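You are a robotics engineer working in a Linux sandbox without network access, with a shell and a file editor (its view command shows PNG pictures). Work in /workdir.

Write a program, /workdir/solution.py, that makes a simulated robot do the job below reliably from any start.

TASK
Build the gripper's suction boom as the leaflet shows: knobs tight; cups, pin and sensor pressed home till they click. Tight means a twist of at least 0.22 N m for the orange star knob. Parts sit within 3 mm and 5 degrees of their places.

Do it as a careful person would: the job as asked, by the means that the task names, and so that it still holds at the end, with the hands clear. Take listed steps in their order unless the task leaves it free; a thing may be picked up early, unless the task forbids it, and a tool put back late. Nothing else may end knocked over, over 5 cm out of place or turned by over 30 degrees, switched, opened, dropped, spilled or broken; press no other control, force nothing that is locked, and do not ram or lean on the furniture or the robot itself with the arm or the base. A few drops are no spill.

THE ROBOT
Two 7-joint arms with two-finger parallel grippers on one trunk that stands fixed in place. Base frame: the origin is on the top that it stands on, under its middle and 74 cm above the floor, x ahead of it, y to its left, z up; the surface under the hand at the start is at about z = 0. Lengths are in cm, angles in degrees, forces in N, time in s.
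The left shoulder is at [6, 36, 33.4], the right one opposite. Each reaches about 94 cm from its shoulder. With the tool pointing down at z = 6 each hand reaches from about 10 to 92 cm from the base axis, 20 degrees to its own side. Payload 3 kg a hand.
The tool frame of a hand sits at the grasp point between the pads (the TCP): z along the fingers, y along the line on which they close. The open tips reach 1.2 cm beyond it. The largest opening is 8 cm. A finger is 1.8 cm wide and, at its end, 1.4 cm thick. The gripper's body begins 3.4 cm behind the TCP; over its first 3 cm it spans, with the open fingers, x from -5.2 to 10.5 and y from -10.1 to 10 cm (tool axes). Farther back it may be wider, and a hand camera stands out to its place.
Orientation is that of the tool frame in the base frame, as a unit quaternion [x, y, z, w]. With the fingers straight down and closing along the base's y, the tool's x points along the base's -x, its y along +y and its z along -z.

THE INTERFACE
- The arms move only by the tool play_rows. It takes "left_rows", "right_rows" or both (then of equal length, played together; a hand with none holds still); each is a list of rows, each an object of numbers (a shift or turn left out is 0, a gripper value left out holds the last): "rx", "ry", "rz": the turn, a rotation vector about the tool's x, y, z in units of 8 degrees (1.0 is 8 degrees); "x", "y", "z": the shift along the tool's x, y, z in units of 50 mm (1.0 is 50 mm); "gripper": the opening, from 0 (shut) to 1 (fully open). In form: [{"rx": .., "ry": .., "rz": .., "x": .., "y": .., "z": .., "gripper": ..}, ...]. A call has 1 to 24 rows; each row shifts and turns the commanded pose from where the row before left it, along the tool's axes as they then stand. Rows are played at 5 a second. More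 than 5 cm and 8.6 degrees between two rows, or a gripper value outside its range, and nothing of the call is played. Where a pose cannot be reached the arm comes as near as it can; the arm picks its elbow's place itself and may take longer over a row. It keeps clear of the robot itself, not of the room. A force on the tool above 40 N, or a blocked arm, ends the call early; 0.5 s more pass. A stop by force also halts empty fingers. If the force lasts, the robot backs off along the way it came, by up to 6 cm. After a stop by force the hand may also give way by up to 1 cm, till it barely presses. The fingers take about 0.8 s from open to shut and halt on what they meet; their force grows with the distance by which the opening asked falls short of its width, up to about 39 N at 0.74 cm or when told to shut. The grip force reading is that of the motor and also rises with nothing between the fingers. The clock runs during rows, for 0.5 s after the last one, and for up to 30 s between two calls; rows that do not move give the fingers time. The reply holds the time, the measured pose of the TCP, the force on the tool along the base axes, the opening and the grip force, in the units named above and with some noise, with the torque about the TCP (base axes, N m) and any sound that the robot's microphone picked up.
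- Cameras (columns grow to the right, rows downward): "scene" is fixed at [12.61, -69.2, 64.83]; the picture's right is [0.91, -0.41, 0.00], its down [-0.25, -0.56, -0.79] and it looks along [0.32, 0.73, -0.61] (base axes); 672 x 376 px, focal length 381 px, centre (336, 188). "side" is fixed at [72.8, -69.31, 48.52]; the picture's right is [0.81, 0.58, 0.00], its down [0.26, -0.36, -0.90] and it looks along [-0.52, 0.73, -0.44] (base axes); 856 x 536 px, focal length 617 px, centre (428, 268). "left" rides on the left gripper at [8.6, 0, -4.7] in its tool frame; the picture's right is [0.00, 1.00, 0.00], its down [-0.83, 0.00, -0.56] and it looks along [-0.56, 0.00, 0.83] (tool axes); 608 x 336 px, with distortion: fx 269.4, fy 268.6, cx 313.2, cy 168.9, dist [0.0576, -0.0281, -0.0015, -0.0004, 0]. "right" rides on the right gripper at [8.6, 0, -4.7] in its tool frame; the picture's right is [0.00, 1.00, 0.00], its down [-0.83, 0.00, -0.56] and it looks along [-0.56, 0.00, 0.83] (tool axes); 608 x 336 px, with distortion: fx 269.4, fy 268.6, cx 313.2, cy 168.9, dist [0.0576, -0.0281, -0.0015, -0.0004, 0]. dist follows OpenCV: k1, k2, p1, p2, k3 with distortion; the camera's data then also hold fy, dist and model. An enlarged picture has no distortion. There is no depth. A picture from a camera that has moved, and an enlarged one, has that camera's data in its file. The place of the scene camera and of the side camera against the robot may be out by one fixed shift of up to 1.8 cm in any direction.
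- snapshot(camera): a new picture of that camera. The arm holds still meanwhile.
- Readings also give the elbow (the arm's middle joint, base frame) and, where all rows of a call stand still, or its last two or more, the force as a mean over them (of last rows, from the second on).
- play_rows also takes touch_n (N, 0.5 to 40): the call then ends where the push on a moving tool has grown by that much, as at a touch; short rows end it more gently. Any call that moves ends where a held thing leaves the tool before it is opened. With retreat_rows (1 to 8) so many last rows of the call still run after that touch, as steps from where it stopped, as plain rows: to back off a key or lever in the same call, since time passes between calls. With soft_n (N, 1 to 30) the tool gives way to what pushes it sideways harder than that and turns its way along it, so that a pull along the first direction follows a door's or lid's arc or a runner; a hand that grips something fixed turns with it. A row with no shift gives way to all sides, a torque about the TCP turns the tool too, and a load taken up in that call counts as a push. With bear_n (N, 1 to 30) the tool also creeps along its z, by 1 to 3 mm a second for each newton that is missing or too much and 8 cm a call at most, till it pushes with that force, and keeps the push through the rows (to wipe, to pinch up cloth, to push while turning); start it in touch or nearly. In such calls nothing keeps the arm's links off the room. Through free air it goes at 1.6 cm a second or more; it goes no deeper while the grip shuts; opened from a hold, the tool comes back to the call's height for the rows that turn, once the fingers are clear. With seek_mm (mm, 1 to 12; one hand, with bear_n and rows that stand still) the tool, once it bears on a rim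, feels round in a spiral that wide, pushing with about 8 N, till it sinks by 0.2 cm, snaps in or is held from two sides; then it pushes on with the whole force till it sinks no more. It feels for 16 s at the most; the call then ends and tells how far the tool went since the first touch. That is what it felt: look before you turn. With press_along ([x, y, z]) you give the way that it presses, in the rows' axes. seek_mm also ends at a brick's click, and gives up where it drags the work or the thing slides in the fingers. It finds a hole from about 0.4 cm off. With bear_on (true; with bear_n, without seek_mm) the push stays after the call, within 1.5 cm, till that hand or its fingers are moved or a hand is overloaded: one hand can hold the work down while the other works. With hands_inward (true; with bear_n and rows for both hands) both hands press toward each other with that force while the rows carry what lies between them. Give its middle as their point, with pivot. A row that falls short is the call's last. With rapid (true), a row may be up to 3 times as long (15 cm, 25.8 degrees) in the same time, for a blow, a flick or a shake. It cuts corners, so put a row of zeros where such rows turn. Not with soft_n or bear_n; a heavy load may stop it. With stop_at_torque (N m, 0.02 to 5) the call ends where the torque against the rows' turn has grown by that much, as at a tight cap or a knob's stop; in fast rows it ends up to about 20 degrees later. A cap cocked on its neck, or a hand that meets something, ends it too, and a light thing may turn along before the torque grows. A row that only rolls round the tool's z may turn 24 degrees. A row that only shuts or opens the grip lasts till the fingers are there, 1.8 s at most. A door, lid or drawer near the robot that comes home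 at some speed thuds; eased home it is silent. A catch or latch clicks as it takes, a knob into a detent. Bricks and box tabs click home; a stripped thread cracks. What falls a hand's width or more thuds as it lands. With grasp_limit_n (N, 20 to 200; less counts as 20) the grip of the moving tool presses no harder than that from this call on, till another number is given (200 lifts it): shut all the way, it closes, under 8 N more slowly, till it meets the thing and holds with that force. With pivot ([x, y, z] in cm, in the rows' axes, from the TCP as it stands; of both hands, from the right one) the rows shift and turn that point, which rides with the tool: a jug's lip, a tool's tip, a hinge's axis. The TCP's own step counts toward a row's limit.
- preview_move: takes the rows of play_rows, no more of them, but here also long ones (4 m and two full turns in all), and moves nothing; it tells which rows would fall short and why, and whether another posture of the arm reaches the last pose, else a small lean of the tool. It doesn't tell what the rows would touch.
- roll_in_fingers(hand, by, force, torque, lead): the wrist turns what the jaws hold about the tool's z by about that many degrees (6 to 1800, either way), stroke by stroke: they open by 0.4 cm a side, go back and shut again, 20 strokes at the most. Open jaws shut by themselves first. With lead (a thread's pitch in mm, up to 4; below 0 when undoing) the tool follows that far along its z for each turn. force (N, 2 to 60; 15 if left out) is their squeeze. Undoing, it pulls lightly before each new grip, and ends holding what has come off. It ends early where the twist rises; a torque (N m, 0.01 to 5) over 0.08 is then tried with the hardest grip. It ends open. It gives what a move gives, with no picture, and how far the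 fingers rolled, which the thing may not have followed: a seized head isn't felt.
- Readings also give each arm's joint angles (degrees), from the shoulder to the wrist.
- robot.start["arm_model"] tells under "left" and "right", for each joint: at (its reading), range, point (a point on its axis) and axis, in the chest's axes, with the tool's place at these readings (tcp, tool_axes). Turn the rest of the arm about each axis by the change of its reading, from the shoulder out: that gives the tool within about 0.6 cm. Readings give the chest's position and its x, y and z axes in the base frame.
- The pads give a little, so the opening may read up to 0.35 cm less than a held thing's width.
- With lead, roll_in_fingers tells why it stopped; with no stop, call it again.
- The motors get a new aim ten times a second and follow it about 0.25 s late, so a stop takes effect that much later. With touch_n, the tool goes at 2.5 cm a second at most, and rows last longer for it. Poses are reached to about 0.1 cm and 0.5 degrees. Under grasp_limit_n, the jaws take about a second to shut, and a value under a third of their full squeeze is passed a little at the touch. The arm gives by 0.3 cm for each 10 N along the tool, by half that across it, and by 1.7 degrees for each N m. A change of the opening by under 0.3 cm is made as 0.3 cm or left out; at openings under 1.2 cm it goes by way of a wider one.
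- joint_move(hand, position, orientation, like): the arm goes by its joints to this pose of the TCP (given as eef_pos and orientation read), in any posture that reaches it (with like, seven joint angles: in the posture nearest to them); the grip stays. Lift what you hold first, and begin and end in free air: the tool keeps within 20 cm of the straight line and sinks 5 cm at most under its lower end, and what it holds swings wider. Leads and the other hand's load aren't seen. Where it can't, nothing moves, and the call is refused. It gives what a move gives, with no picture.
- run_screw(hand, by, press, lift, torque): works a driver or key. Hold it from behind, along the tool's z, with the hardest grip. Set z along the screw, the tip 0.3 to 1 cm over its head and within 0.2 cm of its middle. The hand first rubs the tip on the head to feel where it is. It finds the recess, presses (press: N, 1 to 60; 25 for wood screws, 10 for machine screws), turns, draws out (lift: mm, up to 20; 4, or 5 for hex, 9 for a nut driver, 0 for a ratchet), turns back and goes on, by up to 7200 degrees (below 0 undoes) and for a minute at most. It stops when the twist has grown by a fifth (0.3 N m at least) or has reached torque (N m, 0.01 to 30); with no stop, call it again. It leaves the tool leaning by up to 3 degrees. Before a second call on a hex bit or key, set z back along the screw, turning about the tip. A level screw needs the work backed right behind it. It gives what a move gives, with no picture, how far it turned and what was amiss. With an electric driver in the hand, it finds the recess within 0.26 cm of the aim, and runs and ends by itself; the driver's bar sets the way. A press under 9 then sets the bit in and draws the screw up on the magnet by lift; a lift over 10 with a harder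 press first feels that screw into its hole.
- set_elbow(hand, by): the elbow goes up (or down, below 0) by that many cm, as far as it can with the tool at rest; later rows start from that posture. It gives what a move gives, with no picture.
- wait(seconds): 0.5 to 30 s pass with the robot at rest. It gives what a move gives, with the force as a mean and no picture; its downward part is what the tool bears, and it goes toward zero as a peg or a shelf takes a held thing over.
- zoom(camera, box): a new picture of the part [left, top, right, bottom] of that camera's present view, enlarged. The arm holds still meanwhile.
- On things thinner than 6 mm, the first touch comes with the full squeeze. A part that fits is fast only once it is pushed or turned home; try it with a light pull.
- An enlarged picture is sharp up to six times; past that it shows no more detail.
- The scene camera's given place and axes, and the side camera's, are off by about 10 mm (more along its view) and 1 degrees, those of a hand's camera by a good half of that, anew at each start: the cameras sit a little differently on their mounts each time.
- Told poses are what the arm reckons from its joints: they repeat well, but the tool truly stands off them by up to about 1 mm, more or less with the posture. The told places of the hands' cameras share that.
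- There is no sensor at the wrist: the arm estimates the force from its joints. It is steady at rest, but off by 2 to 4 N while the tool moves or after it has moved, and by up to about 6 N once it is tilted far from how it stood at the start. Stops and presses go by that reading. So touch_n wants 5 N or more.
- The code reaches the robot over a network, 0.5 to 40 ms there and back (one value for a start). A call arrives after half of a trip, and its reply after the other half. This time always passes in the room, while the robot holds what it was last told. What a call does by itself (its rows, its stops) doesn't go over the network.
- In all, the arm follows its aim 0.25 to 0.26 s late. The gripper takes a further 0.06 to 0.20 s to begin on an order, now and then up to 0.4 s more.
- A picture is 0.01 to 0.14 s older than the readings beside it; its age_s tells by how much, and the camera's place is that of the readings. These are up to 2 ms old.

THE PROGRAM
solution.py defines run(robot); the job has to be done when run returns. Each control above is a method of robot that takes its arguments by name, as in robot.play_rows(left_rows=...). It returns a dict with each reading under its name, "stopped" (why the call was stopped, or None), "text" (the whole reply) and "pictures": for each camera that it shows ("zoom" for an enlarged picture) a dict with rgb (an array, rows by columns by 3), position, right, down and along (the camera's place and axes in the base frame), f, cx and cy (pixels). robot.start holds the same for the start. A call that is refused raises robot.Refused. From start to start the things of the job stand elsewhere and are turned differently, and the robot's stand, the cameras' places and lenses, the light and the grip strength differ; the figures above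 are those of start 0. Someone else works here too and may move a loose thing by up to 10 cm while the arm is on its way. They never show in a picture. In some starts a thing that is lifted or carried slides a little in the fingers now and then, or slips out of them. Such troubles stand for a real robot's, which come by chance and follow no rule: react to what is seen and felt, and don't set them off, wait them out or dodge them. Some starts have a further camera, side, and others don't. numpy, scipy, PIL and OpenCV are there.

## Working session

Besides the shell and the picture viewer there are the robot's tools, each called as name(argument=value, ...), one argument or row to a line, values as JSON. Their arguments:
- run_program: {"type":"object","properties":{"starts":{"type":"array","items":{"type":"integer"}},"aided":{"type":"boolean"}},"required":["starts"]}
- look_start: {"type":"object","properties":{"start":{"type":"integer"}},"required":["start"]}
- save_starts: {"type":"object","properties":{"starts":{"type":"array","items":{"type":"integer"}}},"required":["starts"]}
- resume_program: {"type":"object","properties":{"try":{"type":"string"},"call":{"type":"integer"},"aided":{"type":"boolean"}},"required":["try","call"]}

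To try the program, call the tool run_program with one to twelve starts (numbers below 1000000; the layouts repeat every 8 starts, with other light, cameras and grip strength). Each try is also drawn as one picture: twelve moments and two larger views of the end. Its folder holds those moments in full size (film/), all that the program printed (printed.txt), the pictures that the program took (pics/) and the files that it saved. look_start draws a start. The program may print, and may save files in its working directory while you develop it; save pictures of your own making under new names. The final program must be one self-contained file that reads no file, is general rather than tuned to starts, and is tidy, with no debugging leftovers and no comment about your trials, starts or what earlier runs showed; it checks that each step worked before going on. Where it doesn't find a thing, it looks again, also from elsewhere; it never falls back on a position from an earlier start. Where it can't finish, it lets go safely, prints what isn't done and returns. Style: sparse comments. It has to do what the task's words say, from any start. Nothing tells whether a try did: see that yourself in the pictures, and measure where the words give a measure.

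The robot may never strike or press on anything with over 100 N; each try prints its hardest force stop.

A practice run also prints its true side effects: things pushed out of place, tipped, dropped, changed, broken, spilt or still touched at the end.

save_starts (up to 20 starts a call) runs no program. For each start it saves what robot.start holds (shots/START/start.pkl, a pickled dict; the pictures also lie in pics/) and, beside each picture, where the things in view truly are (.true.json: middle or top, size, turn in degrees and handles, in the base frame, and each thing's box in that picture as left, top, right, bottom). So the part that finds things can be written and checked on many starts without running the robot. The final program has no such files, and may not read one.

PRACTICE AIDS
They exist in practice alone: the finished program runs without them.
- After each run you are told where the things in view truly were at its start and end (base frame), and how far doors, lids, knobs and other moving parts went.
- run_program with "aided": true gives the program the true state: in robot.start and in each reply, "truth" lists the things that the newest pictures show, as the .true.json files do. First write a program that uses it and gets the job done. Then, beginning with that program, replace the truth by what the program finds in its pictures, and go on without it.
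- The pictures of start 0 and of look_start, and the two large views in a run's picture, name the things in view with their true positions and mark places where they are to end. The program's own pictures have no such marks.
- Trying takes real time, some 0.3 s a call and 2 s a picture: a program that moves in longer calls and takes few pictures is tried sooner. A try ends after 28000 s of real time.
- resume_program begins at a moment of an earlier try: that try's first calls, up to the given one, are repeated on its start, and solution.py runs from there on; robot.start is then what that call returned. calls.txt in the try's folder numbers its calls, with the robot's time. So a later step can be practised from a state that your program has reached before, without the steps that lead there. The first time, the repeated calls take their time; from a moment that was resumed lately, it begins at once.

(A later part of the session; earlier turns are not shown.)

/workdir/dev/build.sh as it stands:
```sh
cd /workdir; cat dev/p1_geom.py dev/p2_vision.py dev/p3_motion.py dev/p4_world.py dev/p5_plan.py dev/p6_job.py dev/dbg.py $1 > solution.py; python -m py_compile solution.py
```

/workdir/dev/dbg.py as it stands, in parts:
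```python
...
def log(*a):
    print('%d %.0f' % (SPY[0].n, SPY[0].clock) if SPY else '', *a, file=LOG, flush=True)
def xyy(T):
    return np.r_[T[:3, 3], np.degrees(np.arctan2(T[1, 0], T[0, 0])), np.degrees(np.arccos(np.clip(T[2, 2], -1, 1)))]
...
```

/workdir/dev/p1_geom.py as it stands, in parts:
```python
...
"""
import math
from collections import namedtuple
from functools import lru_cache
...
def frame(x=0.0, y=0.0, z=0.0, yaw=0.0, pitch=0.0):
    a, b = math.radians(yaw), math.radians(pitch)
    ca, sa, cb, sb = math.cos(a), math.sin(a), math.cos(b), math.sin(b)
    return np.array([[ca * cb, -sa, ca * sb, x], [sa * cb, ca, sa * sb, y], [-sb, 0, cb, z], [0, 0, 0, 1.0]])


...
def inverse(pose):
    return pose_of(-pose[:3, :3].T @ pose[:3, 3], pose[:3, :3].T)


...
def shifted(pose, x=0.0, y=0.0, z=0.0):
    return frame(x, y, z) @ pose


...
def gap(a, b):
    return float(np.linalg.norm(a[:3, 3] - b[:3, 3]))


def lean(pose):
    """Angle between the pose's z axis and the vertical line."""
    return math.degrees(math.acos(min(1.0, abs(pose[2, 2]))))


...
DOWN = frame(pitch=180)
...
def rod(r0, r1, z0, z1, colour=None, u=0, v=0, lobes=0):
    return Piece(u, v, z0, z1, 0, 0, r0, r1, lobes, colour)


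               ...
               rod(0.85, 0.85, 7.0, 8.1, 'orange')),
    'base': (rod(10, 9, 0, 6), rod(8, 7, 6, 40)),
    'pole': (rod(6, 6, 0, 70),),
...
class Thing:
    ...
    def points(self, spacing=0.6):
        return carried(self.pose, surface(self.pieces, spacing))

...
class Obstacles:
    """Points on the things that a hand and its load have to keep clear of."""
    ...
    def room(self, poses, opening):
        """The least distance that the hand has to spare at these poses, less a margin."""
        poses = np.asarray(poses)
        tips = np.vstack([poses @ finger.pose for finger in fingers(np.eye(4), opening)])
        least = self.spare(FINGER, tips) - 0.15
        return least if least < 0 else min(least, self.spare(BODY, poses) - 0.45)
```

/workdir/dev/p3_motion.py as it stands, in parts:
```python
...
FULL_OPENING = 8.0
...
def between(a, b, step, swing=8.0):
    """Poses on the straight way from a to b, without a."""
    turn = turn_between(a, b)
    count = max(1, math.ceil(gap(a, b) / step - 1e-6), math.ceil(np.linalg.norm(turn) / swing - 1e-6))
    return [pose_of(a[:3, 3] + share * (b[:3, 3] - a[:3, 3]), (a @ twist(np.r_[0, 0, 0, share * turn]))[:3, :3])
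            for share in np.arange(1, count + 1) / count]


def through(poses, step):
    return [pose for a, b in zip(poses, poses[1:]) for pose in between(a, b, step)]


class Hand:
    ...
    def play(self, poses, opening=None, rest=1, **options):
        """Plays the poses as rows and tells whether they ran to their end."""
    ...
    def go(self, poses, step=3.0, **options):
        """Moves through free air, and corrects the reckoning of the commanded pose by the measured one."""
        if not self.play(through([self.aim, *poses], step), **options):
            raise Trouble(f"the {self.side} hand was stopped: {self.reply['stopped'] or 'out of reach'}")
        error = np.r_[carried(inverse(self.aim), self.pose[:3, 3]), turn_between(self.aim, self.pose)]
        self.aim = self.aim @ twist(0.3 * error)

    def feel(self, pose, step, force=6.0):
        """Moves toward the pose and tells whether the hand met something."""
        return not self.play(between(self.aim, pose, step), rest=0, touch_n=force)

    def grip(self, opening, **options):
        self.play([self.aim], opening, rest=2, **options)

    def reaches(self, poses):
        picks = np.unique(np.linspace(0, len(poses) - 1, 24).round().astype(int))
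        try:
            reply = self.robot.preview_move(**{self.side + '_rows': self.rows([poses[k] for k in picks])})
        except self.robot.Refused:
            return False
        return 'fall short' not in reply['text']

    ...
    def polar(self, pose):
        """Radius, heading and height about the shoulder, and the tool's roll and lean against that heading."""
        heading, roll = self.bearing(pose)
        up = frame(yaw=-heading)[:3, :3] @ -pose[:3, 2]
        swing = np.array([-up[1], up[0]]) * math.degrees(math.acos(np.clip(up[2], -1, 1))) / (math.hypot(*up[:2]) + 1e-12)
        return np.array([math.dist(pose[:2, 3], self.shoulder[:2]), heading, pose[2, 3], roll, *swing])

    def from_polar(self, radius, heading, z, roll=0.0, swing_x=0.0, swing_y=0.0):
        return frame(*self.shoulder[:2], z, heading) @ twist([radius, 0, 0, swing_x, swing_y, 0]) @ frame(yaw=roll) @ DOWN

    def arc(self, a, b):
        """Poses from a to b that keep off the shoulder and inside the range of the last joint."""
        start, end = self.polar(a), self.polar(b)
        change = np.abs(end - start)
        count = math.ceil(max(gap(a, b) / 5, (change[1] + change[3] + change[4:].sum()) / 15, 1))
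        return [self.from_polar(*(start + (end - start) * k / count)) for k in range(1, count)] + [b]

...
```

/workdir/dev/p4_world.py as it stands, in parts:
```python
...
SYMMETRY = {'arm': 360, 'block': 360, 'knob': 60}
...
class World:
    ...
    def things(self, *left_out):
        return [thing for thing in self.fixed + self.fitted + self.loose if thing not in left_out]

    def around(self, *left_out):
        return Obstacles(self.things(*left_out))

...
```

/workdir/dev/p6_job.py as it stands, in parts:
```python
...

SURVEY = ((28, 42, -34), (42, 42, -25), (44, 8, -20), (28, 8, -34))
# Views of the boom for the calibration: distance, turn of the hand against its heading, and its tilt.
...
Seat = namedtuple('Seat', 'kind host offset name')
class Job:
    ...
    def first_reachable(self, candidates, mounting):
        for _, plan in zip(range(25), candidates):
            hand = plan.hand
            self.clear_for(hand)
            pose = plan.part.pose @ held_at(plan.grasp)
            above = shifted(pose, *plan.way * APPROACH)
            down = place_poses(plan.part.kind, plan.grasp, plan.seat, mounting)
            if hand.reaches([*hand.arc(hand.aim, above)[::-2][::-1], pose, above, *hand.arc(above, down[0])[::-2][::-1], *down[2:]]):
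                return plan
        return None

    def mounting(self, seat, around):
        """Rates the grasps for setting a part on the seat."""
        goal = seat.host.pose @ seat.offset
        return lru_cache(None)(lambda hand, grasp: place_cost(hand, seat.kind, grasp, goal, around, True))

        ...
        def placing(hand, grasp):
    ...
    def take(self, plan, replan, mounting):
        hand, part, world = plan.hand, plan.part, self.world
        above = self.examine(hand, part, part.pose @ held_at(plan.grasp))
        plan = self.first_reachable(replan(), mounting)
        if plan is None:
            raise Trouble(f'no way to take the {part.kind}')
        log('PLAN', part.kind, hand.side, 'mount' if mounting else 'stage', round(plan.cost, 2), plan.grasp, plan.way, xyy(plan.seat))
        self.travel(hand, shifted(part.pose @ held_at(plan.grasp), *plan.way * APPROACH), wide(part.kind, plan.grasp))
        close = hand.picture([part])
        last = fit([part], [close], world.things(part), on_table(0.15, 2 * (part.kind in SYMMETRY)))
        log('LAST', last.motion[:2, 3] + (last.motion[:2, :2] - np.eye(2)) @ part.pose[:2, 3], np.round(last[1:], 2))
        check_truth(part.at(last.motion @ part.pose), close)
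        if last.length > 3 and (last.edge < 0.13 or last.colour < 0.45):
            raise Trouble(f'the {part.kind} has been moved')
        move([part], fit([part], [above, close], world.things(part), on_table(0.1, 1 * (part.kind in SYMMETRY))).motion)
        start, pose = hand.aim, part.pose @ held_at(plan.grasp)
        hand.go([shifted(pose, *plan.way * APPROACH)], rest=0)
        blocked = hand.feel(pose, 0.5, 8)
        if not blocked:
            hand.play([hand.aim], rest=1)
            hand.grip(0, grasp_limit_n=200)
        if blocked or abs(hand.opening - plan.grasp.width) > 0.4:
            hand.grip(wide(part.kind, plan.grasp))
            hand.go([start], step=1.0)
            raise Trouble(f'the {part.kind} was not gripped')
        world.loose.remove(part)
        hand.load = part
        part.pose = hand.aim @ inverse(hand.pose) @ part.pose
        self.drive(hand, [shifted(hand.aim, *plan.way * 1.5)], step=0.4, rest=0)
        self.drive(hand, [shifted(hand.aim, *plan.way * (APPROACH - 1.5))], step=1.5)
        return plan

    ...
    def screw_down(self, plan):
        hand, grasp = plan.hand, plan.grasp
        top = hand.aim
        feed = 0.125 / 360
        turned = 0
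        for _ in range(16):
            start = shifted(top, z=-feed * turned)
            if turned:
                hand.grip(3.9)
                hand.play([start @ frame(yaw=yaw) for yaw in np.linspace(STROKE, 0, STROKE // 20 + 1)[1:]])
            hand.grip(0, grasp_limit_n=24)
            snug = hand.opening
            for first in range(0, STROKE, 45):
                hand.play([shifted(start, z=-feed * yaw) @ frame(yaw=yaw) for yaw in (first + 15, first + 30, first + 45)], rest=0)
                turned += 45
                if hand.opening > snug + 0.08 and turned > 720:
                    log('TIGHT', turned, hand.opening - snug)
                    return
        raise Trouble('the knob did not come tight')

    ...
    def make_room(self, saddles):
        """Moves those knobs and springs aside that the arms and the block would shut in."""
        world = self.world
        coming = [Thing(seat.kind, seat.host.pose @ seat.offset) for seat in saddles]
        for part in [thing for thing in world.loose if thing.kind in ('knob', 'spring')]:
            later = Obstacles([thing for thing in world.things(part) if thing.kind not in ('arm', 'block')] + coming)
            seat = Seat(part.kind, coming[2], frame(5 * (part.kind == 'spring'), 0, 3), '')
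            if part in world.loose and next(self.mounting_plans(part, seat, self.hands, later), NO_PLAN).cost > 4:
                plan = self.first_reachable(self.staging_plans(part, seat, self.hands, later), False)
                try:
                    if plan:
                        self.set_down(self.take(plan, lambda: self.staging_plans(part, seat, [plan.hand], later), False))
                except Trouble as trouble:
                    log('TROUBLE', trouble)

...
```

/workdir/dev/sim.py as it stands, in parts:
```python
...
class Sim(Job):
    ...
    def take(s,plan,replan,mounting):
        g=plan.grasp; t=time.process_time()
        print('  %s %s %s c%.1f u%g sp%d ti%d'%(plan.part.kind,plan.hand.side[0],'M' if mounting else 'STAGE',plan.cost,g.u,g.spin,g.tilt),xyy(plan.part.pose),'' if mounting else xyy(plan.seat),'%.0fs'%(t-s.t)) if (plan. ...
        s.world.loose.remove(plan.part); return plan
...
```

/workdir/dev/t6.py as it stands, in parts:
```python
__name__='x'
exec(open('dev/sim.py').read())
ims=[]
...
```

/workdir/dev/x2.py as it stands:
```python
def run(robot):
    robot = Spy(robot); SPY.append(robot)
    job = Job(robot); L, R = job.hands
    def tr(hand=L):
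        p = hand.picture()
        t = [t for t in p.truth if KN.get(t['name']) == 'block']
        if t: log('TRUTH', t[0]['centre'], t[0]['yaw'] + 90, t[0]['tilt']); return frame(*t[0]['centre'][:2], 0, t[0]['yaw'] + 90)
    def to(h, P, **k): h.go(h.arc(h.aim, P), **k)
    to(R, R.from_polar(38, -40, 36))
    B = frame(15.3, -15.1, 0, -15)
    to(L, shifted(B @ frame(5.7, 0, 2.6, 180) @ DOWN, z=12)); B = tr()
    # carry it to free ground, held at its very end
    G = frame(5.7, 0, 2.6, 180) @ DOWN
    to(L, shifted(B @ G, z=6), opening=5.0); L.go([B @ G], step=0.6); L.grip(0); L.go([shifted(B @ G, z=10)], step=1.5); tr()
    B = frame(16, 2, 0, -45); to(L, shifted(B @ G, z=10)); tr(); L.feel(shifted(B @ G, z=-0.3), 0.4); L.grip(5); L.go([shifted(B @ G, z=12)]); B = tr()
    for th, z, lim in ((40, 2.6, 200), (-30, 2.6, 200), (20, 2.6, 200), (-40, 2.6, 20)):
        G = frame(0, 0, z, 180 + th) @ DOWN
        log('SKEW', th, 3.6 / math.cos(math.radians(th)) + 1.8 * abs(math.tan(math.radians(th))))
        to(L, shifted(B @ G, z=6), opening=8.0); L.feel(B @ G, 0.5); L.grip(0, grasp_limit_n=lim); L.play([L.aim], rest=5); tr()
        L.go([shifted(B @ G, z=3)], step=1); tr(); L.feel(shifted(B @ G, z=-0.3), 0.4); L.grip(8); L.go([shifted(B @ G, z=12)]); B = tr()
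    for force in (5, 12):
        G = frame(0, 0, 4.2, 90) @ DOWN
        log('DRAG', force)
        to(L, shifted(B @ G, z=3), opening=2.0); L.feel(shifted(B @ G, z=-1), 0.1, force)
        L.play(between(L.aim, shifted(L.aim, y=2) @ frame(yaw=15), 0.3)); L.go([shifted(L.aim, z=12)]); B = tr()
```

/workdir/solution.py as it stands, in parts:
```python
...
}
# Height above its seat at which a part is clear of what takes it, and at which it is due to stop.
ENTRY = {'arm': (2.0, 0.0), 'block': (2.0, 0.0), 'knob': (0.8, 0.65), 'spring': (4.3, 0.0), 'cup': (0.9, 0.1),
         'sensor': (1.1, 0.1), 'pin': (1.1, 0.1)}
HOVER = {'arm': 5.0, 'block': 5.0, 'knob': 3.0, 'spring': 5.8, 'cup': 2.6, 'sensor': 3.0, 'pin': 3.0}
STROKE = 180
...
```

run_program(
  starts=[3],
  aided=true,
)

```text
start 3: the program ran to its end; ended at 133 s after 74 calls; force stops 1, the hardest at 49 N; side effects: none; picture: runs/017_start3/film.png
truly, at the start (base frame, cm): black cup arm middle [30.3, 40.5, 3.7], turned -93.0 degrees; yellow stem spring middle [46.1, 37.7, 1.7], turned -50.0 degrees; black cup arm middle [25.5, 50.2, 3.7], turned -94.0 degrees; yellow stem spring middle [34.1, 46.9, 1.7], turned -63.0 degrees; black cup arm middle [31.4, 58.1, 3.7], turned -64.0 degrees; yellow stem spring middle [40.6, 54.6, 1.7], turned -107.0 degrees; red locator block middle [15.3, -15.1, 1.5], turned -105.0 degrees; blue bellows cup middle [43.0, -9.0, 2.9], turned -90.0 degrees; blue bellows cup middle [43.0, -17.0, 2.9], turned -90.0 degrees; blue bellows cup middle [43.0, -25.0, 2.9], turned -90.0 degrees; tall locating pin middle [26.0, -27.0, 5.6], turned -90.0 degrees; orange-tipped sensor middle [32.0, -27.0, 4.6], turned -90.0 degrees; orange star knob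 middle [35.3, 24.3, 1.2], turned -90.0 degrees; orange star knob middle [42.4, 26.4, 1.2], turned -52.0 degrees; orange star knob middle [45.8, 20.2, 1.2], turned -69.0 degrees; orange star knob middle [46.4, 10.3, 1.2], turned -108.0 degrees
truly, at the end (base frame, cm): black cup arm middle [30.3, 40.5, 3.7], turned -93.0 degrees; yellow stem spring middle [46.1, 37.7, 1.7], turned -50.0 degrees; black cup arm middle [25.5, 50.2, 3.7], turned -94.0 degrees; yellow stem spring middle [34.1, 46.9, 1.7], turned -63.0 degrees; black cup arm middle [31.4, 58.1, 3.7], turned -64.0 degrees; yellow stem spring middle [40.6, 54.6, 1.7], turned -107.0 degrees; red locator block middle [15.7, 2.1, 1.5], turned -148.0 degrees; blue bellows cup middle [43.0, -9.0, 2.9], turned -90.0 degrees; blue bellows cup middle [43.0, -17.0, 2.9], turned -90.0 degrees; blue bellows cup middle [43.0, -25.0, 2.9], turned -90.0 degrees; tall locating pin middle [26.0, -27.0, 5.6], turned -90.0 degrees; orange-tipped sensor middle [32.0, -27.0, 4.6], turned -90.0 degrees; orange star knob middle [35.3, 24.3, 1.2], turned -90.0 degrees; orange star knob middle [42.4, 26.4, 1.2], turned -52.0 degrees; orange star knob middle [45.8, 20.2, 1.2], turned -69.0 degrees; orange star knob middle [46.4, 10.3, 1.2], turned -108.0 degrees
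```

```bash
cd /workdir; grep -v PIC runs/017_start3/log.txt | grep -E 'TRUTH|SKEW|DRAG|l 3 |l 6 |TOUCH|reach' | cut -c1-200
```

```text
5 15 TRUTH [15.3, -15.1, 1.5] -15.0 0
6 16    l 3  [20.78, -16.56, 8.53] yaw 165 lean 0 F [-0.9, -2.3, 0.3] Tz 0.0 op 5.0 0.0  
8 20    l 3  [20.75, -16.54, 2.52] yaw 165 lean 0 F [0.4, -1.1, 4.2] Tz -0.05 op 3.6 34.1  
10 23 TRUTH [15.3, -15.1, 11.6] -15.0 0
12 25 TRUTH [16.0, 2.0, 11.6] -45.0 0
15 32    l 3  [19.95, -2.11, 2.53] yaw 135 lean 0 F [-1.1, -1.1, 0.9] Tz 0.04 op 5.0 0.0  
16 34    l 6  [19.99, -2.05, 14.62] yaw 135 lean 0 F [1.4, -4.1, -3.4] Tz -0.24 op 5.0 0.0  
17 34 TRUTH [15.8, 2.0, 1.5] -48.0 0
17 34 SKEW 40 6.209845577715307
20 41    l 3 {'grasp_limit_n': 200} [15.86, 2.0, 2.58] yaw 172 lean 0 F [0.5, -0.9, 1.0] Tz 0.09 op 3.6 34.0  
21 43    l 6  [15.86, 2.0, 2.58] yaw 172 lean 0 F [0.5, -1.0, 1.0] Tz 0.09 op 3.6 33.6  
22 43 TRUTH [15.9, 2.0, 1.5] -8.0 0
24 44 TRUTH [15.9, 1.9, 4.6] -8.0 0
25 47    l 9 {'touch_n': 6.0} [15.86, 1.97, 2.61] yaw 172 lean 0 F [-0.2, -3.5, -0.5] Tz -0.03 op 3.6 33.6 stopped in row 9 (left hand): TOUCH 
26 49    l 3  [15.86, 1.98, 2.6] yaw 172 lean 0 F [0.0, -3.8, 1.0] Tz -0.04 op 7.99 0.0  
28 50 TRUTH [15.9, 2.0, 1.5] -8.0 0
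28 50 SKEW -30 5.196152422706631
31 57    l 3 {'grasp_limit_n': 200} [15.85, 2.04, 2.53] yaw 142 lean 0 F [1.3, -2.4, 1.6] Tz 0.07 op 3.6 34.1  
32 59    l 6  [15.85, 2.05, 2.53] yaw 142 lean 0 F [0.8, -1.6, 2.2] Tz 0.03 op 3.6 34.1  
33 59 TRUTH [16.0, 2.0, 1.5] -38.0 0
35 60 TRUTH [16.0, 1.9, 4.5] -38.0 0
36 63    l 9 {'touch_n': 6.0} [15.85, 1.99, 2.58] yaw 142 lean 0 F [1.1, -1.4, -0.2] Tz 0.05 op 3.6 33.7 stopped in row 9 (left hand): TOUCH 
37 64    l 3  [15.88, 2.02, 2.54] yaw 142 lean 0 F [1.0, -1.4, 0.9] Tz -0.01 op 7.99 0.0  
38 66    l 6  [15.84, 2.0, 14.52] yaw 142 lean 0 F [1.7, -1.6, -0.2] Tz -0.1 op 7.99 0.1  
39 66 TRUTH [16.0, 1.9, 1.5] -38.0 0
39 66 SKEW 20 4.486186402592448
42 73    l 3 {'grasp_limit_n': 200} [16.01, 1.92, 2.54] yaw 162 lean 0 F [-0.7, -0.2, 2.8] Tz 0.11 op 3.6 33.8  
43 75    l 6  [16.01, 1.92, 2.54] yaw 162 lean 0 F [-0.7, -0.3, 2.8] Tz 0.1 op 3.6 33.9  
44 75 TRUTH [15.9, 2.0, 1.5] -17.0 0
46 76 TRUTH [15.8, 2.0, 4.6] -17.0 0
47 79    l 9 {'touch_n': 6.0} [16.03, 1.86, 2.56] yaw 162 lean 0 F [0.9, -0.5, -1.8] Tz 0.03 op 3.6 34.1 stopped in row 9 (left hand): TOUCH 
48 80    l 3  [15.96, 1.92, 2.54] yaw 162 lean 0 F [1.6, -1.0, 0.0] Tz -0.04 op 7.99 0.0  
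49 82    l 6  [15.99, 1.93, 14.58] yaw 162 lean 0 F [0.4, -2.1, -0.9] Tz -0.18 op 7.99 0.0  
50 82 TRUTH [15.8, 2.0, 1.5] -18.0 0
50 82 SKEW -40 6.209845577715307
53 90    l 3 {'grasp_limit_n': 20} [15.74, 2.04, 2.61] yaw 122 lean 0 F [0.2, -2.0, 1.9] Tz 0.04 op 3.6 19.9  
54 92    l 6  [15.74, 2.05, 2.61] yaw 122 lean 0 F [0.0, -1.9, 0.9] Tz 0.03 op 3.6 19.8  
55 92 TRUTH [15.8, 2.1, 1.5] -58.0 0
57 93 TRUTH [15.8, 2.0, 4.5] -58.0 0
58 96    l 9 {'touch_n': 6.0} [15.75, 2.01, 2.6] yaw 122 lean 0 F [2.4, -0.8, -1.2] Tz -0.01 op 3.6 19.7 stopped in row 9 (left hand): TOUCH 
59 97    l 3  [15.74, 2.0, 2.6] yaw 122 lean 0 F [2.3, -1.0, 0.4] Tz 0.02 op 7.96 0.1  
60 99    l 6  [15.84, 2.05, 14.6] yaw 122 lean 0 F [0.9, -1.7, 0.5] Tz 0.0 op 7.96 0.1  
61 99 TRUTH [15.8, 2.0, 1.5] -58.0 0
61 99 DRAG 5
65 116    l 17 {'touch_n': 5} [15.82, 2.01, 4.23] yaw 32 lean 0 F [0.5, -1.4, 2.5] Tz -0.11 op 2.16 0.1 stopped in row 10 (left hand): TOUCH 
68 120 TRUTH [15.8, 2.0, 1.5] -58.0 0
68 120 DRAG 12
71 129    l 17 {'touch_n': 12} [15.74, 1.97, 4.29] yaw 32 lean 0 F [-1.3, -2.2, 0.3] Tz -0.07 op 1.87 0.1 stopped in row 9 (left hand): TOUCH 
74 133 TRUTH [15.7, 2.1, 1.5] -58.0 0
```

```bash
cd /workdir; cat > dev/p5_plan.py <<'E'

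# ---------------------------------------------------------------- planning

# A part is gripped at (u, 0, z) of its frame, where it has that width, with the hand turned by spin and tilted about
# the closing line. A skew lets the closing jaws swing the part round; stroke is the turn of one grip on a knob.
Grasp = namedtuple('Grasp', 'u z width spin tilt skew stroke cost final')
Plan = namedtuple('Plan', 'cost hand part grasp way seat')
NO_PLAN = Plan(math.inf, *[None] * 5)
ROUND = {'spring': (2.4, 1.95), 'cup': (2.5, 4.1), 'sensor': (5.9, 1.8), 'pin': (7.2, 1.4)}
HOVER = {'arm': 5.0, 'block': 5.0, 'knob': 3.0, 'spring': 5.8, 'cup': 2.6, 'sensor': 3.0, 'pin': 3.0}
APPROACH = 6.0


@lru_cache(None)
def grasps(kind):
    result = []
    for tilt in (0, -12, 12, -24, 24, -35, 35, -45):
        if kind == 'block':
            result += [Grasp(u, 2.6 if abs(u) > 3 else 3.2, 3.6, spin, tilt, skew, 0, abs(u) / 8 + abs(skew) / 25, True)
                       for u in (0, -1.5, 1.5, -3.5, 3.5, -5.3, 5.3) for spin in (0, 180) for skew in range(-40, 41, 10)]
        elif kind == 'knob':
            result += [Grasp(0, 2.3, 2.97, spin, tilt, 0, stroke, 120 / stroke - 0.6, not tilt)
                       for spin in range(0, 360, 60) for stroke in ((180,) if tilt else (180, 120, 60))]
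        elif kind == 'arm':
            result += [Grasp(5, 5.0, 1.2, spin, tilt, 0, 0, 0, not spin) for spin in range(0, 360, 15)]
        else:
            result += [Grasp(0, *ROUND[kind], spin, tilt, 0, 0, 0, True) for spin in range(0, 360, 15)]
    return result


@lru_cache(None)
def held_at(grasp):
    return frame(grasp.u, 0, grasp.z, grasp.spin, -grasp.tilt) @ DOWN


def swung(pose, grasp, share=1.0):
    """The part's pose once the jaws have swung it by that share of the skew."""
    return pose @ frame(grasp.u, yaw=share * grasp.skew) @ frame(-grasp.u) if grasp.skew else pose


def pick_pose(pose, grasp):
    return swung(pose, grasp) @ held_at(grasp)


def wide(kind, grasp, picking=False):
    """The opening with which the fingers go round the part."""
    skew = math.radians(abs(grasp.skew)) * picking
    width = (grasp.width + 2 * math.sin(skew)) / math.cos(skew)
    return min(FULL_OPENING, width + {'cup': 2.2, 'knob': 1.1}.get(kind, 1.4))


def crowding(spare):
    return math.inf if spare < 0 else 2.5 * max(0.0, 0.8 - spare)


@lru_cache(None)
def alone(kind):
    return Obstacles([Thing(kind, frame(z=50))])


@lru_cache(None)
def slips_on(kind, grasp, way):
    """Whether the open hand, coming from that direction in the part's frame, keeps clear of the part itself."""
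    poses = [shifted(pick_pose(frame(z=50), grasp), *np.multiply(way, d)) for d in (0, 1, 2, 4, 6)]
    return alone(kind).room(poses, wide(kind, grasp, True)) > -0.15


def pick_cost(hand, part, grasp, around):
    """The cost of taking the part with this grasp, and the direction in which the hand comes and goes."""
    pose, opening = pick_pose(part.pose, grasp), wide(part.kind, grasp, True)
    cost = crowding(around.room([pose], opening))
    if cost == math.inf:
        return cost, None
    seated = part.points()[:, 2].min() > 0.3
    least = min(0.3, around.spare(part.pieces, [part.pose], False)) - 0.1
    if grasp.skew and around.spare(part.pieces, [swung(part.pose, grasp, k / 4) for k in range(1, 5)], False) < least:
        return math.inf, None
    for extra, way in enumerate([np.array([0, 0, 1.0])] + [-pose[:3, 2]] * (lean(pose) > 5 and not seated)):
        motions = [frame(*way * d) for d in (0.7, 1.5, 2.5, 4, APPROACH)]
        motions = np.array(motions + [shifted(motions[-1], z=z) for z in (3, 6)])
        total = max(cost, crowding(around.room(motions @ pose, opening)))
        if total < math.inf and (seated or around.spare(part.pieces, motions @ swung(part.pose, grasp), False) >= least):
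            if slips_on(part.kind, grasp, tuple(np.round(way @ part.pose[:3, :3], 1))):
                return total + 0.3 * extra + hand.strain(motions[4] @ pose) / 2, way
    return math.inf, None


def place_poses(kind, grasp, seat, mounting):
    pose = seat @ held_at(grasp)
    poses = [shifted(pose, z=z) for z in (HOVER[kind] if mounting else 3.0, 1.5, 0)]
    return poses + [pose @ frame(yaw=yaw) for yaw in range(20, grasp.stroke * mounting + 1, 20)]


def place_cost(hand, kind, grasp, seat, around):
    """The cost of mounting a part on the seat with this grasp, and the seat turned as suits the hand best."""
    options = []
    for turn in (0,) if SYMMETRY.get(kind) == 360 else range(0, 360, 15):
        turned = seat @ frame(yaw=turn)
        poses = place_poses(kind, grasp, turned, True)
        options.append((max(hand.strain(pose) for pose in poses), turned, poses))
    best = (math.inf, seat)
    for strain, turned, poses in sorted(options, key=lambda option: option[0]):
        if strain >= best[0]:
            break
        cost = strain + 0.4 * crowding(around.room(poses, wide(kind, grasp)) + 0.1)
        if cost < best[0]:
            best = (cost, turned)
    return best


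def plans(hands, part, around, placing, final):
    """Ways to take the part and set it down, the cheapest first; placing(hand, grasp) rates the latter."""
    options = []
    for grasp in grasps(part.kind):
        pose = pick_pose(part.pose, grasp)
        if (grasp.final or not final) and pose[2, 2] < -0.6:
            options += [(hand.strain(pose) + lean(pose) / 30 + grasp.cost, hand, grasp, None) for hand in hands]
    queue = [(option[0], k, *option[1:]) for k, option in enumerate(options)]
    heapq.heapify(queue)
    while queue and queue[0][0] < math.inf:
        cost, k, hand, grasp, plan = heapq.heappop(queue)
        if plan:
            yield plan
            continue
        extra, way = pick_cost(hand, part, grasp, around)
        if extra < math.inf:
            alike = grasp._replace(skew=0, cost=0, spin=grasp.spin * (SYMMETRY.get(part.kind) == 360))
            more, seat = placing(hand, alike)
            if more < math.inf:
                plan = Plan(cost + extra + more, hand, part, grasp, way, seat @ frame(yaw=alike.spin - grasp.spin))
                heapq.heappush(queue, (plan.cost, k, hand, grasp, plan))


def route(hand, goal, around, opening):
    """Poses by which the hand and its load get to the goal clear of the things, or None."""
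    start, load = hand.aim, hand.load

    def spare(poses):
        least = math.inf
        for first in range(0, len(poses), 4):
            some = np.array(poses[first:first + 4])
            least = min(least, around.room(some, opening))
            if load:
                least = min(least, around.spare(load.pieces, some @ inverse(start) @ load.pose))
        return least

    def eased(pose, z, ease):
        place = hand.polar(pose)
        place[2] = z
        while ease and place[0] < 40 and hand.strain(hand.from_polar(*place)) > 1:
            place[0] += 2
        return hand.from_polar(*place)

    floor = min(spare([start]), spare([goal]), 0.3) - 0.1
    top = max(start[2, 3], goal[2, 3])
    for lift in (None, 0, 3, 6, 10, 15, 22):
        for ease in (False, True):
            a, b = (start, goal) if lift is None else (eased(start, top + lift, ease), eased(goal, top + lift, ease))
            if ease and (lift is None or max(gap(a, shifted(start, z=a[2, 3] - start[2, 3])),
                                             gap(b, shifted(goal, z=b[2, 3] - goal[2, 3]))) < 0.1):
                continue
            across = hand.arc(a, b)
            if max(map(hand.strain, [a, *across])) == math.inf or spare(through([a, *across], 2.0)) < 1.2:
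                continue
            poses = [*([a] if gap(start, a) > 0.01 else []), *across, *([goal] if gap(b, goal) > 0.01 else [])]
            if spare(through([start, a], 1.5) + through([b, goal], 1.5)) >= floor and hand.reaches(poses):
                return poses
    return None
E
python - <<'E'
s=open('dev/p1_geom.py').read()
s=s.replace("import math\n","import heapq\nimport math\n").replace("'base': (rod(10, 9, 0, 6), rod(8, 7, 6, 40)),","'base': (rod(10, 9, 0, 6), rod(8, 8, 6, 20), rod(8, 13, 20, 26), rod(13, 13, 26, 42)),")
open('dev/p1_geom.py','w').write(s)
s=open('dev/p6_job.py').read()
s=s.replace("place_cost(hand, seat.kind, grasp, goal, around, True)","place_cost(hand, seat.kind, grasp, goal, around)")
s=s.replace("""            pose = plan.part.pose @ held_at(plan.grasp)""","""            pose = pick_pose(plan.part.pose, plan.grasp)""")
s=s.replace("part.pose @ held_at(plan.grasp)","pick_pose(part.pose, plan.grasp)")
s=s.replace("*plan.way * APPROACH), wide(part.kind, plan.grasp))","*plan.way * APPROACH), wide(part.kind, plan.grasp, True))")
s=s.replace("            hand.grip(wide(part.kind, plan.grasp))\n            hand.go([start]","            hand.grip(wide(part.kind, plan.grasp, True))\n            hand.go([start]")
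s=s.replace("part.pose = hand.aim @ inverse(hand.pose) @ part.pose","part.pose = hand.aim @ inverse(hand.pose) @ swung(part.pose, plan.grasp)")
s=s.replace("STROKE","grasp.stroke").replace("for _ in range(16):","for _ in range(2700 // grasp.stroke):").replace("hand.grip(3.9)","hand.grip(wide('knob', grasp))")
s=s.replace("range(0, grasp.stroke, 45)","range(0, grasp.stroke, 30)").replace("(first + 15, first + 30, first + 45)","(first + 15, first + 30)").replace("turned += 45","turned += 30")
s=s.replace("SURVEY = ","# Height above its seat at which a part is clear of what takes it, and at which it is due to stop.\nENTRY = {'arm': (2.0, 0.0), 'block': (2.0, 0.0), 'knob': (0.8, 0.65), 'spring': (4.3, 0.0), 'cup': (0.9, 0.1),\n         'sensor': (1.1, 0.1), 'pin': (1.1, 0.1)}\nSURVEY = ")
s=s.replace("""        for part in [thing for thing in world.loose if thing.kind in ('knob', 'spring')]:
            later = Obstacles([thing for thing in world.things(part) if thing.kind not in ('arm', 'block')] + coming)
            seat = Seat(part.kind, coming[2], frame(5 * (part.kind == 'spring'), 0, 3), '')
""","""        coming += [Thing('knob', shifted(host.pose, z=3)) for host in coming]
        for part in [thing for thing in world.loose if thing.kind in ('knob', 'spring')]:
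            later = Obstacles([thing for thing in world.things(part) if thing.kind not in ('arm', 'block')] + coming)
            seat = Seat(part.kind, coming[2], frame(0, 0, 6), '')
""")
open('dev/p6_job.py','w').write(s)
s=open('dev/sim.py').read()
s=s.replace("sp%d ti%d'%","sp%d ti%d sk%d st%d'%").replace("g.spin,g.tilt)","g.spin,g.tilt,g.skew,g.stroke)").replace("plan.cost>3","plan.cost>3 or plan.part.kind=='block'")
open('dev/sim.py','w').write(s)
E
export OMP_NUM_THREADS=1 OPENBLAS_NUM_THREADS=1; (timeout 500 python -u dev/sim.py 0 0 1 2 3 > tmp/s0.txt 2>&1 & timeout 500 python -u dev/sim.py 0 4 5 6 7 > tmp/s1.txt 2>&1; wait); cat tmp/s0.txt tmp/s1.txt
```

```text
L 0 16
  knob r STAGE c1.7 u0 sp120 ti12 sk0 st180 [38.1 -1.1 50. ] [42. -1. 30.] 1s
  knob l STAGE c3.0 u0 sp300 ti-24 sk0 st180 [38.9 16.4 30. ] [50. 29. -0.] 0s
  arm l STAGE c3.5 u5 sp45 ti-35 sk0 st0 [27.2 30.4  2. ] [ 28.  43. -30.] 0s
  block l STAGE c10.7 u-5.3 sp180 ti12 sk-10 st0 [ 26.  -28.3  -1. ] [ 14.  -9. 180.] 13s
  block l M c2.5 u0 sp0 ti0 sk0 st0 [ 14.  -9. 180.]  0s
  total 17s
L 1 16
  knob l STAGE c4.4 u0 sp0 ti-12 sk0 st180 [39.1 33.3 20. ] [ 43.  50. -30.] 0s
  knob l STAGE c4.0 u0 sp0 ti-24 sk0 st180 [29.1 15.1 -7. ] [ 37.  16. -30.] 0s
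  knob l STAGE c6.6 u0 sp300 ti-24 sk0 st180 [32.4 31.9 50. ] [45. 58. 30.] 0s
  knob l STAGE c4.9 u0 sp0 ti-12 sk0 st180 [32.4  5.8 -1. ] [  39.    8. -120.] 0s
  arm l M c5.3 u5 sp0 ti-45 sk0 st0 [24.5 48.1 11. ]  0s
  arm l M c3.9 u5 sp0 ti-45 sk0 st0 [ 9.7 51.7 -8. ]  0s
  FAILED the block on stud 2 could not be mounted
  total 193s
L 2 16
  knob l STAGE c3.9 u0 sp180 ti12 sk0 st180 [36.7  9.4 -3. ] [42. 27. 30.] 0s
  knob l STAGE c4.1 u0 sp180 ti-24 sk0 st180 [44.  12.4 14. ] [ 40.  37. 150.] 0s
  knob r STAGE c3.1 u0 sp180 ti12 sk0 st180 [38.8  0.6 10. ] [  44.   -5. -120.] 0s
  knob r STAGE c5.1 u0 sp0 ti-24 sk0 st180 [36.6 -7.3 -6. ] [ 18. -11. 120.] 0s
  block l M c5.7 u1.5 sp180 ti-12 sk40 st0 [ 28.7 -28.5   5. ]  1s
  knob r M c3.2 u0 sp180 ti0 sk0 st120 [42. 27. 30.]  0s
  knob l M c3.2 u0 sp240 ti0 sk0 st120 [ 18. -11. 120.]  0s
  total 2s
L 3 16
  knob l STAGE c2.4 u0 sp300 ti0 sk0 st180 [45.8 20.2 51. ] [46. 47. 30.] 0s
  arm l STAGE c3.5 u5 sp45 ti-24 sk0 st0 [28.  40.6 -3. ] [22. 53.  0.] 0s
  block l M c3.8 u1.5 sp180 ti24 sk10 st0 [ 15.3 -15.1 -15. ]  1s
  knob l M c3.6 u0 sp120 ti0 sk0 st60 [42.4 26.4 68. ]  0s
  FAILED the knob on stud 4 could not be mounted
  total 3s
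L 4 16
  knob r STAGE c2.8 u0 sp180 ti12 sk0 st180 [38.1 16.6 10. ] [  46.    0. -150.] 1s
  knob l STAGE c2.6 u0 sp180 ti-12 sk0 st180 [41.2 22.8  2. ] [ 50.  42. 150.] 0s
  knob r STAGE c4.2 u0 sp0 ti-24 sk0 st180 [33.9 -1.9  3. ] [ 18.  -6. 120.] 0s
  arm l M c5.5 u5 sp0 ti-24 sk0 st0 [16.9 50.2 -7. ]  0s
  arm r M c6.0 u5 sp0 ti-12 sk0 st0 [23.6 38.4 -6. ]  0s
  block l M c5.2 u0 sp0 ti-12 sk-40 st0 [ 26.1 -22.2 -21. ]  1s
  knob r M c3.3 u0 sp120 ti0 sk0 st60 [38.8  5.2 47. ]  0s
  total 4s
L 5 16
  knob r STAGE c1.5 u0 sp180 ti0 sk0 st180 [41.5 12.4  7. ] [ 44.  11. -60.] 0s
  knob r STAGE c6.5 u0 sp0 ti-24 sk0 st180 [37.1 -4.5 27. ] [ 42. -17.  60.] 0s
  arm l STAGE c4.9 u5 sp270 ti-35 sk0 st0 [15.7 20.6 31. ] [ 46.  33. -60.] 1s
  FAILED the block on stud 2 could not be mounted
  total 144s
L 6 16
  knob l STAGE c2.4 u0 sp180 ti0 sk0 st180 [42.3  6.7 33. ] [ 42. -15.  30.] 0s
  knob l STAGE c3.4 u0 sp180 ti12 sk0 st180 [39.9 -6.1 28. ] [ 44.  11. 120.] 0s
  arm l M c3.8 u5 sp0 ti-24 sk0 st0 [ 15.5  20.6 -33. ]  0s
  FAILED the block on stud 2 could not be mounted
  total 148s
L 7 16
  knob l STAGE c5.3 u0 sp300 ti-45 sk0 st180 [33.6 14.2 49. ] [ 44.  13. -30.] 0s
  knob r STAGE c2.3 u0 sp0 ti-12 sk0 st180 [36.8 -7.4  4. ] [42. -5. 30.] 0s
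  arm r STAGE c5.6 u5 sp135 ti0 sk0 st0 [19.4 30.  -1. ] [ 14.  13. -60.] 0s
  block l M c5.2 u3.5 sp180 ti-24 sk40 st0 [ 28.5 -27.2  22. ]  0s
  knob r M c3.3 u0 sp120 ti0 sk0 st60 [42.2 22.7 38. ]  0s
  FAILED the knob on stud 4 could not be mounted
  total 3s
```

```bash
cd /workdir; python - <<'E'
s=open('dev/x2.py').read()
s=s[:s.index("    for th, z, lim")]
s=s.replace("L.feel(shifted(B @ G, z=-0.3), 0.4)","L.go([shifted(B @ G, z=0.6)]); L.feel(shifted(B @ G, z=-0.3), 0.12)")
s+='''    for force, op, d in ((5, 0, (3, 0, 0)), (10, 2.5, (-3, 0, 25)), (4, 2.5, (0, 2, -25))):
        G = frame(0, 0, 4.2, 90) @ DOWN
        log('DRAG', force, xyy(B @ frame(d[0], d[1], 0, d[2])))
        to(L, shifted(B @ G, z=3), opening=op); L.go([shifted(B @ G, z=0.1)], step=0.5)
        L.play([L.aim] * 8, rest=0, bear_n=force, bear_on=True); L.aim = L.pose
        z = L.aim[2, 3] - 4.2
        L.play(between(L.aim, shifted(B @ frame(d[0], d[1], 0, d[2]) @ G, z=z), 0.3), bear_n=force); L.aim = L.pose
        L.go([shifted(L.aim, z=12)]); B = tr()
    for u, v, du, dv in ((5.5, -3.4, 0, 4), (5.5, 3.4, 0, -4), (8.6, 0, -4, 0), (0, 3.4, 0, -3)):
        G = frame(u, v, 2.6, 90) @ DOWN
        log('PUSH', u, v, du, dv)
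        to(L, shifted(B @ G, z=5), opening=0); L.go([B @ G], step=1)
        L.feel(B @ frame(du, dv) @ G, 0.3, 8); L.go([shifted(L.aim, z=12)]); B2 = tr(); log('  rel', xyy(inverse(B) @ B2)); B = B2
'''
open('dev/x2.py','w').write(s)
E
sh dev/build.sh dev/x2.py
```

```text
(no output)
```

run_program(
  starts=[3],
  aided=true,
)

```text
start 3: the program crashed; ended at 58 s after 29 calls; force stops 1, the hardest at 40 N; side effects: none; picture: runs/018_start3/film.png
truly, at the start (base frame, cm): black cup arm middle [30.3, 40.5, 3.7], turned -93.0 degrees; yellow stem spring middle [46.1, 37.7, 1.7], turned -50.0 degrees; black cup arm middle [25.5, 50.2, 3.7], turned -94.0 degrees; yellow stem spring middle [34.1, 46.9, 1.7], turned -63.0 degrees; black cup arm middle [31.4, 58.1, 3.7], turned -64.0 degrees; yellow stem spring middle [40.6, 54.6, 1.7], turned -107.0 degrees; red locator block middle [15.3, -15.1, 1.5], turned -105.0 degrees; blue bellows cup middle [43.0, -9.0, 2.9], turned -90.0 degrees; blue bellows cup middle [43.0, -17.0, 2.9], turned -90.0 degrees; blue bellows cup middle [43.0, -25.0, 2.9], turned -90.0 degrees; tall locating pin middle [26.0, -27.0, 5.6], turned -90.0 degrees; orange-tipped sensor middle [32.0, -27.0, 4.6], turned -90.0 degrees; orange star knob middle [35.3, 24.3, 1.2], turned -90.0 degrees; orange star knob middle [42.4, 26.4, 1.2], turned -52.0 degrees; orange star knob middle [45.8, 20.2, 1.2], turned -69.0 degrees; orange star knob middle [46.4, 10.3, 1.2], turned -108.0 degrees
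truly, at the end (base frame, cm): black cup arm middle [30.3, 40.5, 3.7], turned -93.0 degrees; yellow stem spring middle [46.1, 37.7, 1.7], turned -50.0 degrees; black cup arm middle [25.5, 50.2, 3.7], turned -94.0 degrees; yellow stem spring middle [34.1, 46.9, 1.7], turned -63.0 degrees; black cup arm middle [31.4, 58.1, 3.7], turned -64.0 degrees; yellow stem spring middle [40.6, 54.6, 1.7], turned -107.0 degrees; red locator block middle [16.2, 2.2, 1.5], turned -117.0 degrees; blue bellows cup middle [43.0, -9.0, 2.9], turned -90.0 degrees; blue bellows cup middle [43.0, -17.0, 2.9], turned -90.0 degrees; blue bellows cup middle [43.0, -25.0, 2.9], turned -90.0 degrees; tall locating pin middle [26.0, -27.0, 5.6], turned -90.0 degrees; orange-tipped sensor middle [32.0, -27.0, 4.6], turned -90.0 degrees; orange star knob middle [35.3, 24.3, 1.2], turned -90.0 degrees; orange star knob middle [42.4, 26.4, 1.2], turned -52.0 degrees; orange star knob middle [45.8, 20.2, 1.2], turned -69.0 degrees; orange star knob middle [46.4, 10.3, 1.2], turned -108.0 degrees
Traceback (most recent call last):
  File "solution.py", line 1541, in run
    L.go([shifted(L.aim, z=12)]); B = tr()
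    ~~~~^^^^^^^^^^^^^^^^^^^^^^^^
  File "solution.py", line 610, in go
    raise Trouble(f"the {self.side} hand was stopped: {self.reply['stopped'] or 'out of reach'}")
<run_path>.Trouble: the left hand was stopped: out of reach
```

```bash
cd /workdir; grep -v PIC runs/018_start3/log.txt | grep -E 'TRUTH|PUSH|DRAG|rel|bear|TOUCH|reach' | cut -c1-260
```

```text
5 15 TRUTH [15.3, -15.1, 1.5] -15.0 0
10 23 TRUTH [15.4, -15.0, 11.5] -15.0 0
12 25 TRUTH [16.0, 2.0, 11.6] -45.0 1
17 31 TRUTH [16.1, 2.0, 1.5] -48.0 0
17 31 DRAG 5 [ 18.11  -0.23   0.   -48.     0.  ]
21 44    l 8 {'bear_n': 5, 'bear_on': True} [16.1, 2.0, 4.23] yaw 42 lean 0 F [2.1, -0.5, 5.0] Tz -0.02 op 0.0 26.2  
22 46    l 11 {'bear_n': 5} [18.11, -0.21, 4.23] yaw 42 lean 0 F [-1.4, -0.5, 5.7] Tz -0.05 op 0.0 26.6  
24 48 TRUTH [18.0, -0.1, 1.5] -48.0 0
24 48 DRAG 10 [ 15.99   2.13   0.   -23.     0.  ]
27 54    l 8 {'bear_n': 10, 'bear_on': True} [18.0, -0.2, 4.24] yaw 42 lean 0 F [2.7, 1.6, 10.1] Tz 0.07 op 2.48 0.0  
28 57    l 12 {'bear_n': 10} [16.04, 2.1, 4.24] yaw 67 lean 0 F [2.4, -5.6, 8.3] Tz -0.15 op 2.52 0.4  
29 58    l 5  [16.03, 2.17, 9.43] yaw 67 lean 0 F [-0.3, -3.4, 1.4] Tz -0.1 op 2.48 0.0  {'left hand out of reach, approached as far as the arm can': 'row 2 (row 2: joint 1, 7 at its end (1 is at the shoulder); short by 0.5 cm and 0.0 degrees)'}
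```

```bash
cd /workdir; sed -n 10,26p runs/018_start3/log.txt | cut -c1-330; grep -n "^1[3-5] " runs/017_start3/log.txt | cut -c1-330
```

```text
9 23    l 8  [20.78, -16.55, 12.55] yaw 165 lean 0 F [0.0, -3.4, -2.1] Tz -0.09 op 3.6 34.0  
10 23 PIC p0010 left f 270
10 23 TRUTH [15.4, -15.0, 11.5] -15.0 0
11 25    l 7  [19.99, -2.0, 12.59] yaw 135 lean 0 F [1.6, -3.3, -2.5] Tz -0.02 op 3.6 33.8  
12 25 PIC p0012 left f 270
12 25 TRUTH [16.0, 2.0, 11.6] -45.0 1
13 26    l 5  [20.0, -2.09, 3.17] yaw 135 lean 0 F [1.8, -4.0, -2.7] Tz 0.01 op 3.6 33.7  
14 28    l 8 {'touch_n': 6.0} [19.98, -2.09, 2.74] yaw 135 lean 0 F [0.2, -0.5, -1.8] Tz -0.01 op 3.6 34.2 stopped in row 7 (left hand): the force on the tool passed its limit at 40 N (the readings are from after the stop) 
15 29    l 3  [20.0, -2.05, 2.73] yaw 135 lean 0 F [0.4, -0.5, -0.4] Tz -0.05 op 5.0 0.0  
16 31    l 5  [20.03, -1.95, 14.55] yaw 135 lean 0 F [0.5, -2.6, -1.6] Tz -0.18 op 5.0 0.1  
17 31 PIC p0017 left f 270
17 31 TRUTH [16.1, 2.0, 1.5] -48.0 0
17 31 DRAG 5 [ 18.11  -0.23   0.   -48.     0.  ]
18 36    l 24  [17.5, 0.5, 10.01] yaw -56 lean 0 F [0.6, -1.3, 2.1] Tz 0.09 op 0.0 25.9  
19 40    l 15  [16.17, 1.97, 7.33] yaw 42 lean 0 F [-0.1, -1.4, -0.3] Tz -0.08 op 0.0 27.0  
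20 42    l 7  [16.09, 2.03, 4.37] yaw 42 lean 0 F [2.3, -1.1, 3.4] Tz 0.09 op 0.0 26.3  
21 44    l 8 {'bear_n': 5, 'bear_on': True} [16.1, 2.0, 4.23] yaw 42 lean 0 F [2.1, -0.5, 5.0] Tz -0.02 op 0.0 26.2  
16:13 30    l 24 {'touch_n': 6.0} [20.01, -1.98, 2.97] yaw 135 lean 0 F [0.9, -2.1, -0.4] Tz 0.08 op 3.6 33.8  
17:14 31    l 2 {'touch_n': 6.0} [19.88, -2.04, 2.46] yaw 135 lean 0 F [-2.5, -2.1, -2.0] Tz 0.05 op 3.6 34.1 stopped in row 2 (left hand): the force on the tool passed its limit at 49 N (the readings are from after the stop) 
18:15 32    l 3  [19.95, -2.11, 2.53] yaw 135 lean 0 F [-1.1, -1.1, 0.9] Tz 0.04 op 5.0 0.0  
```

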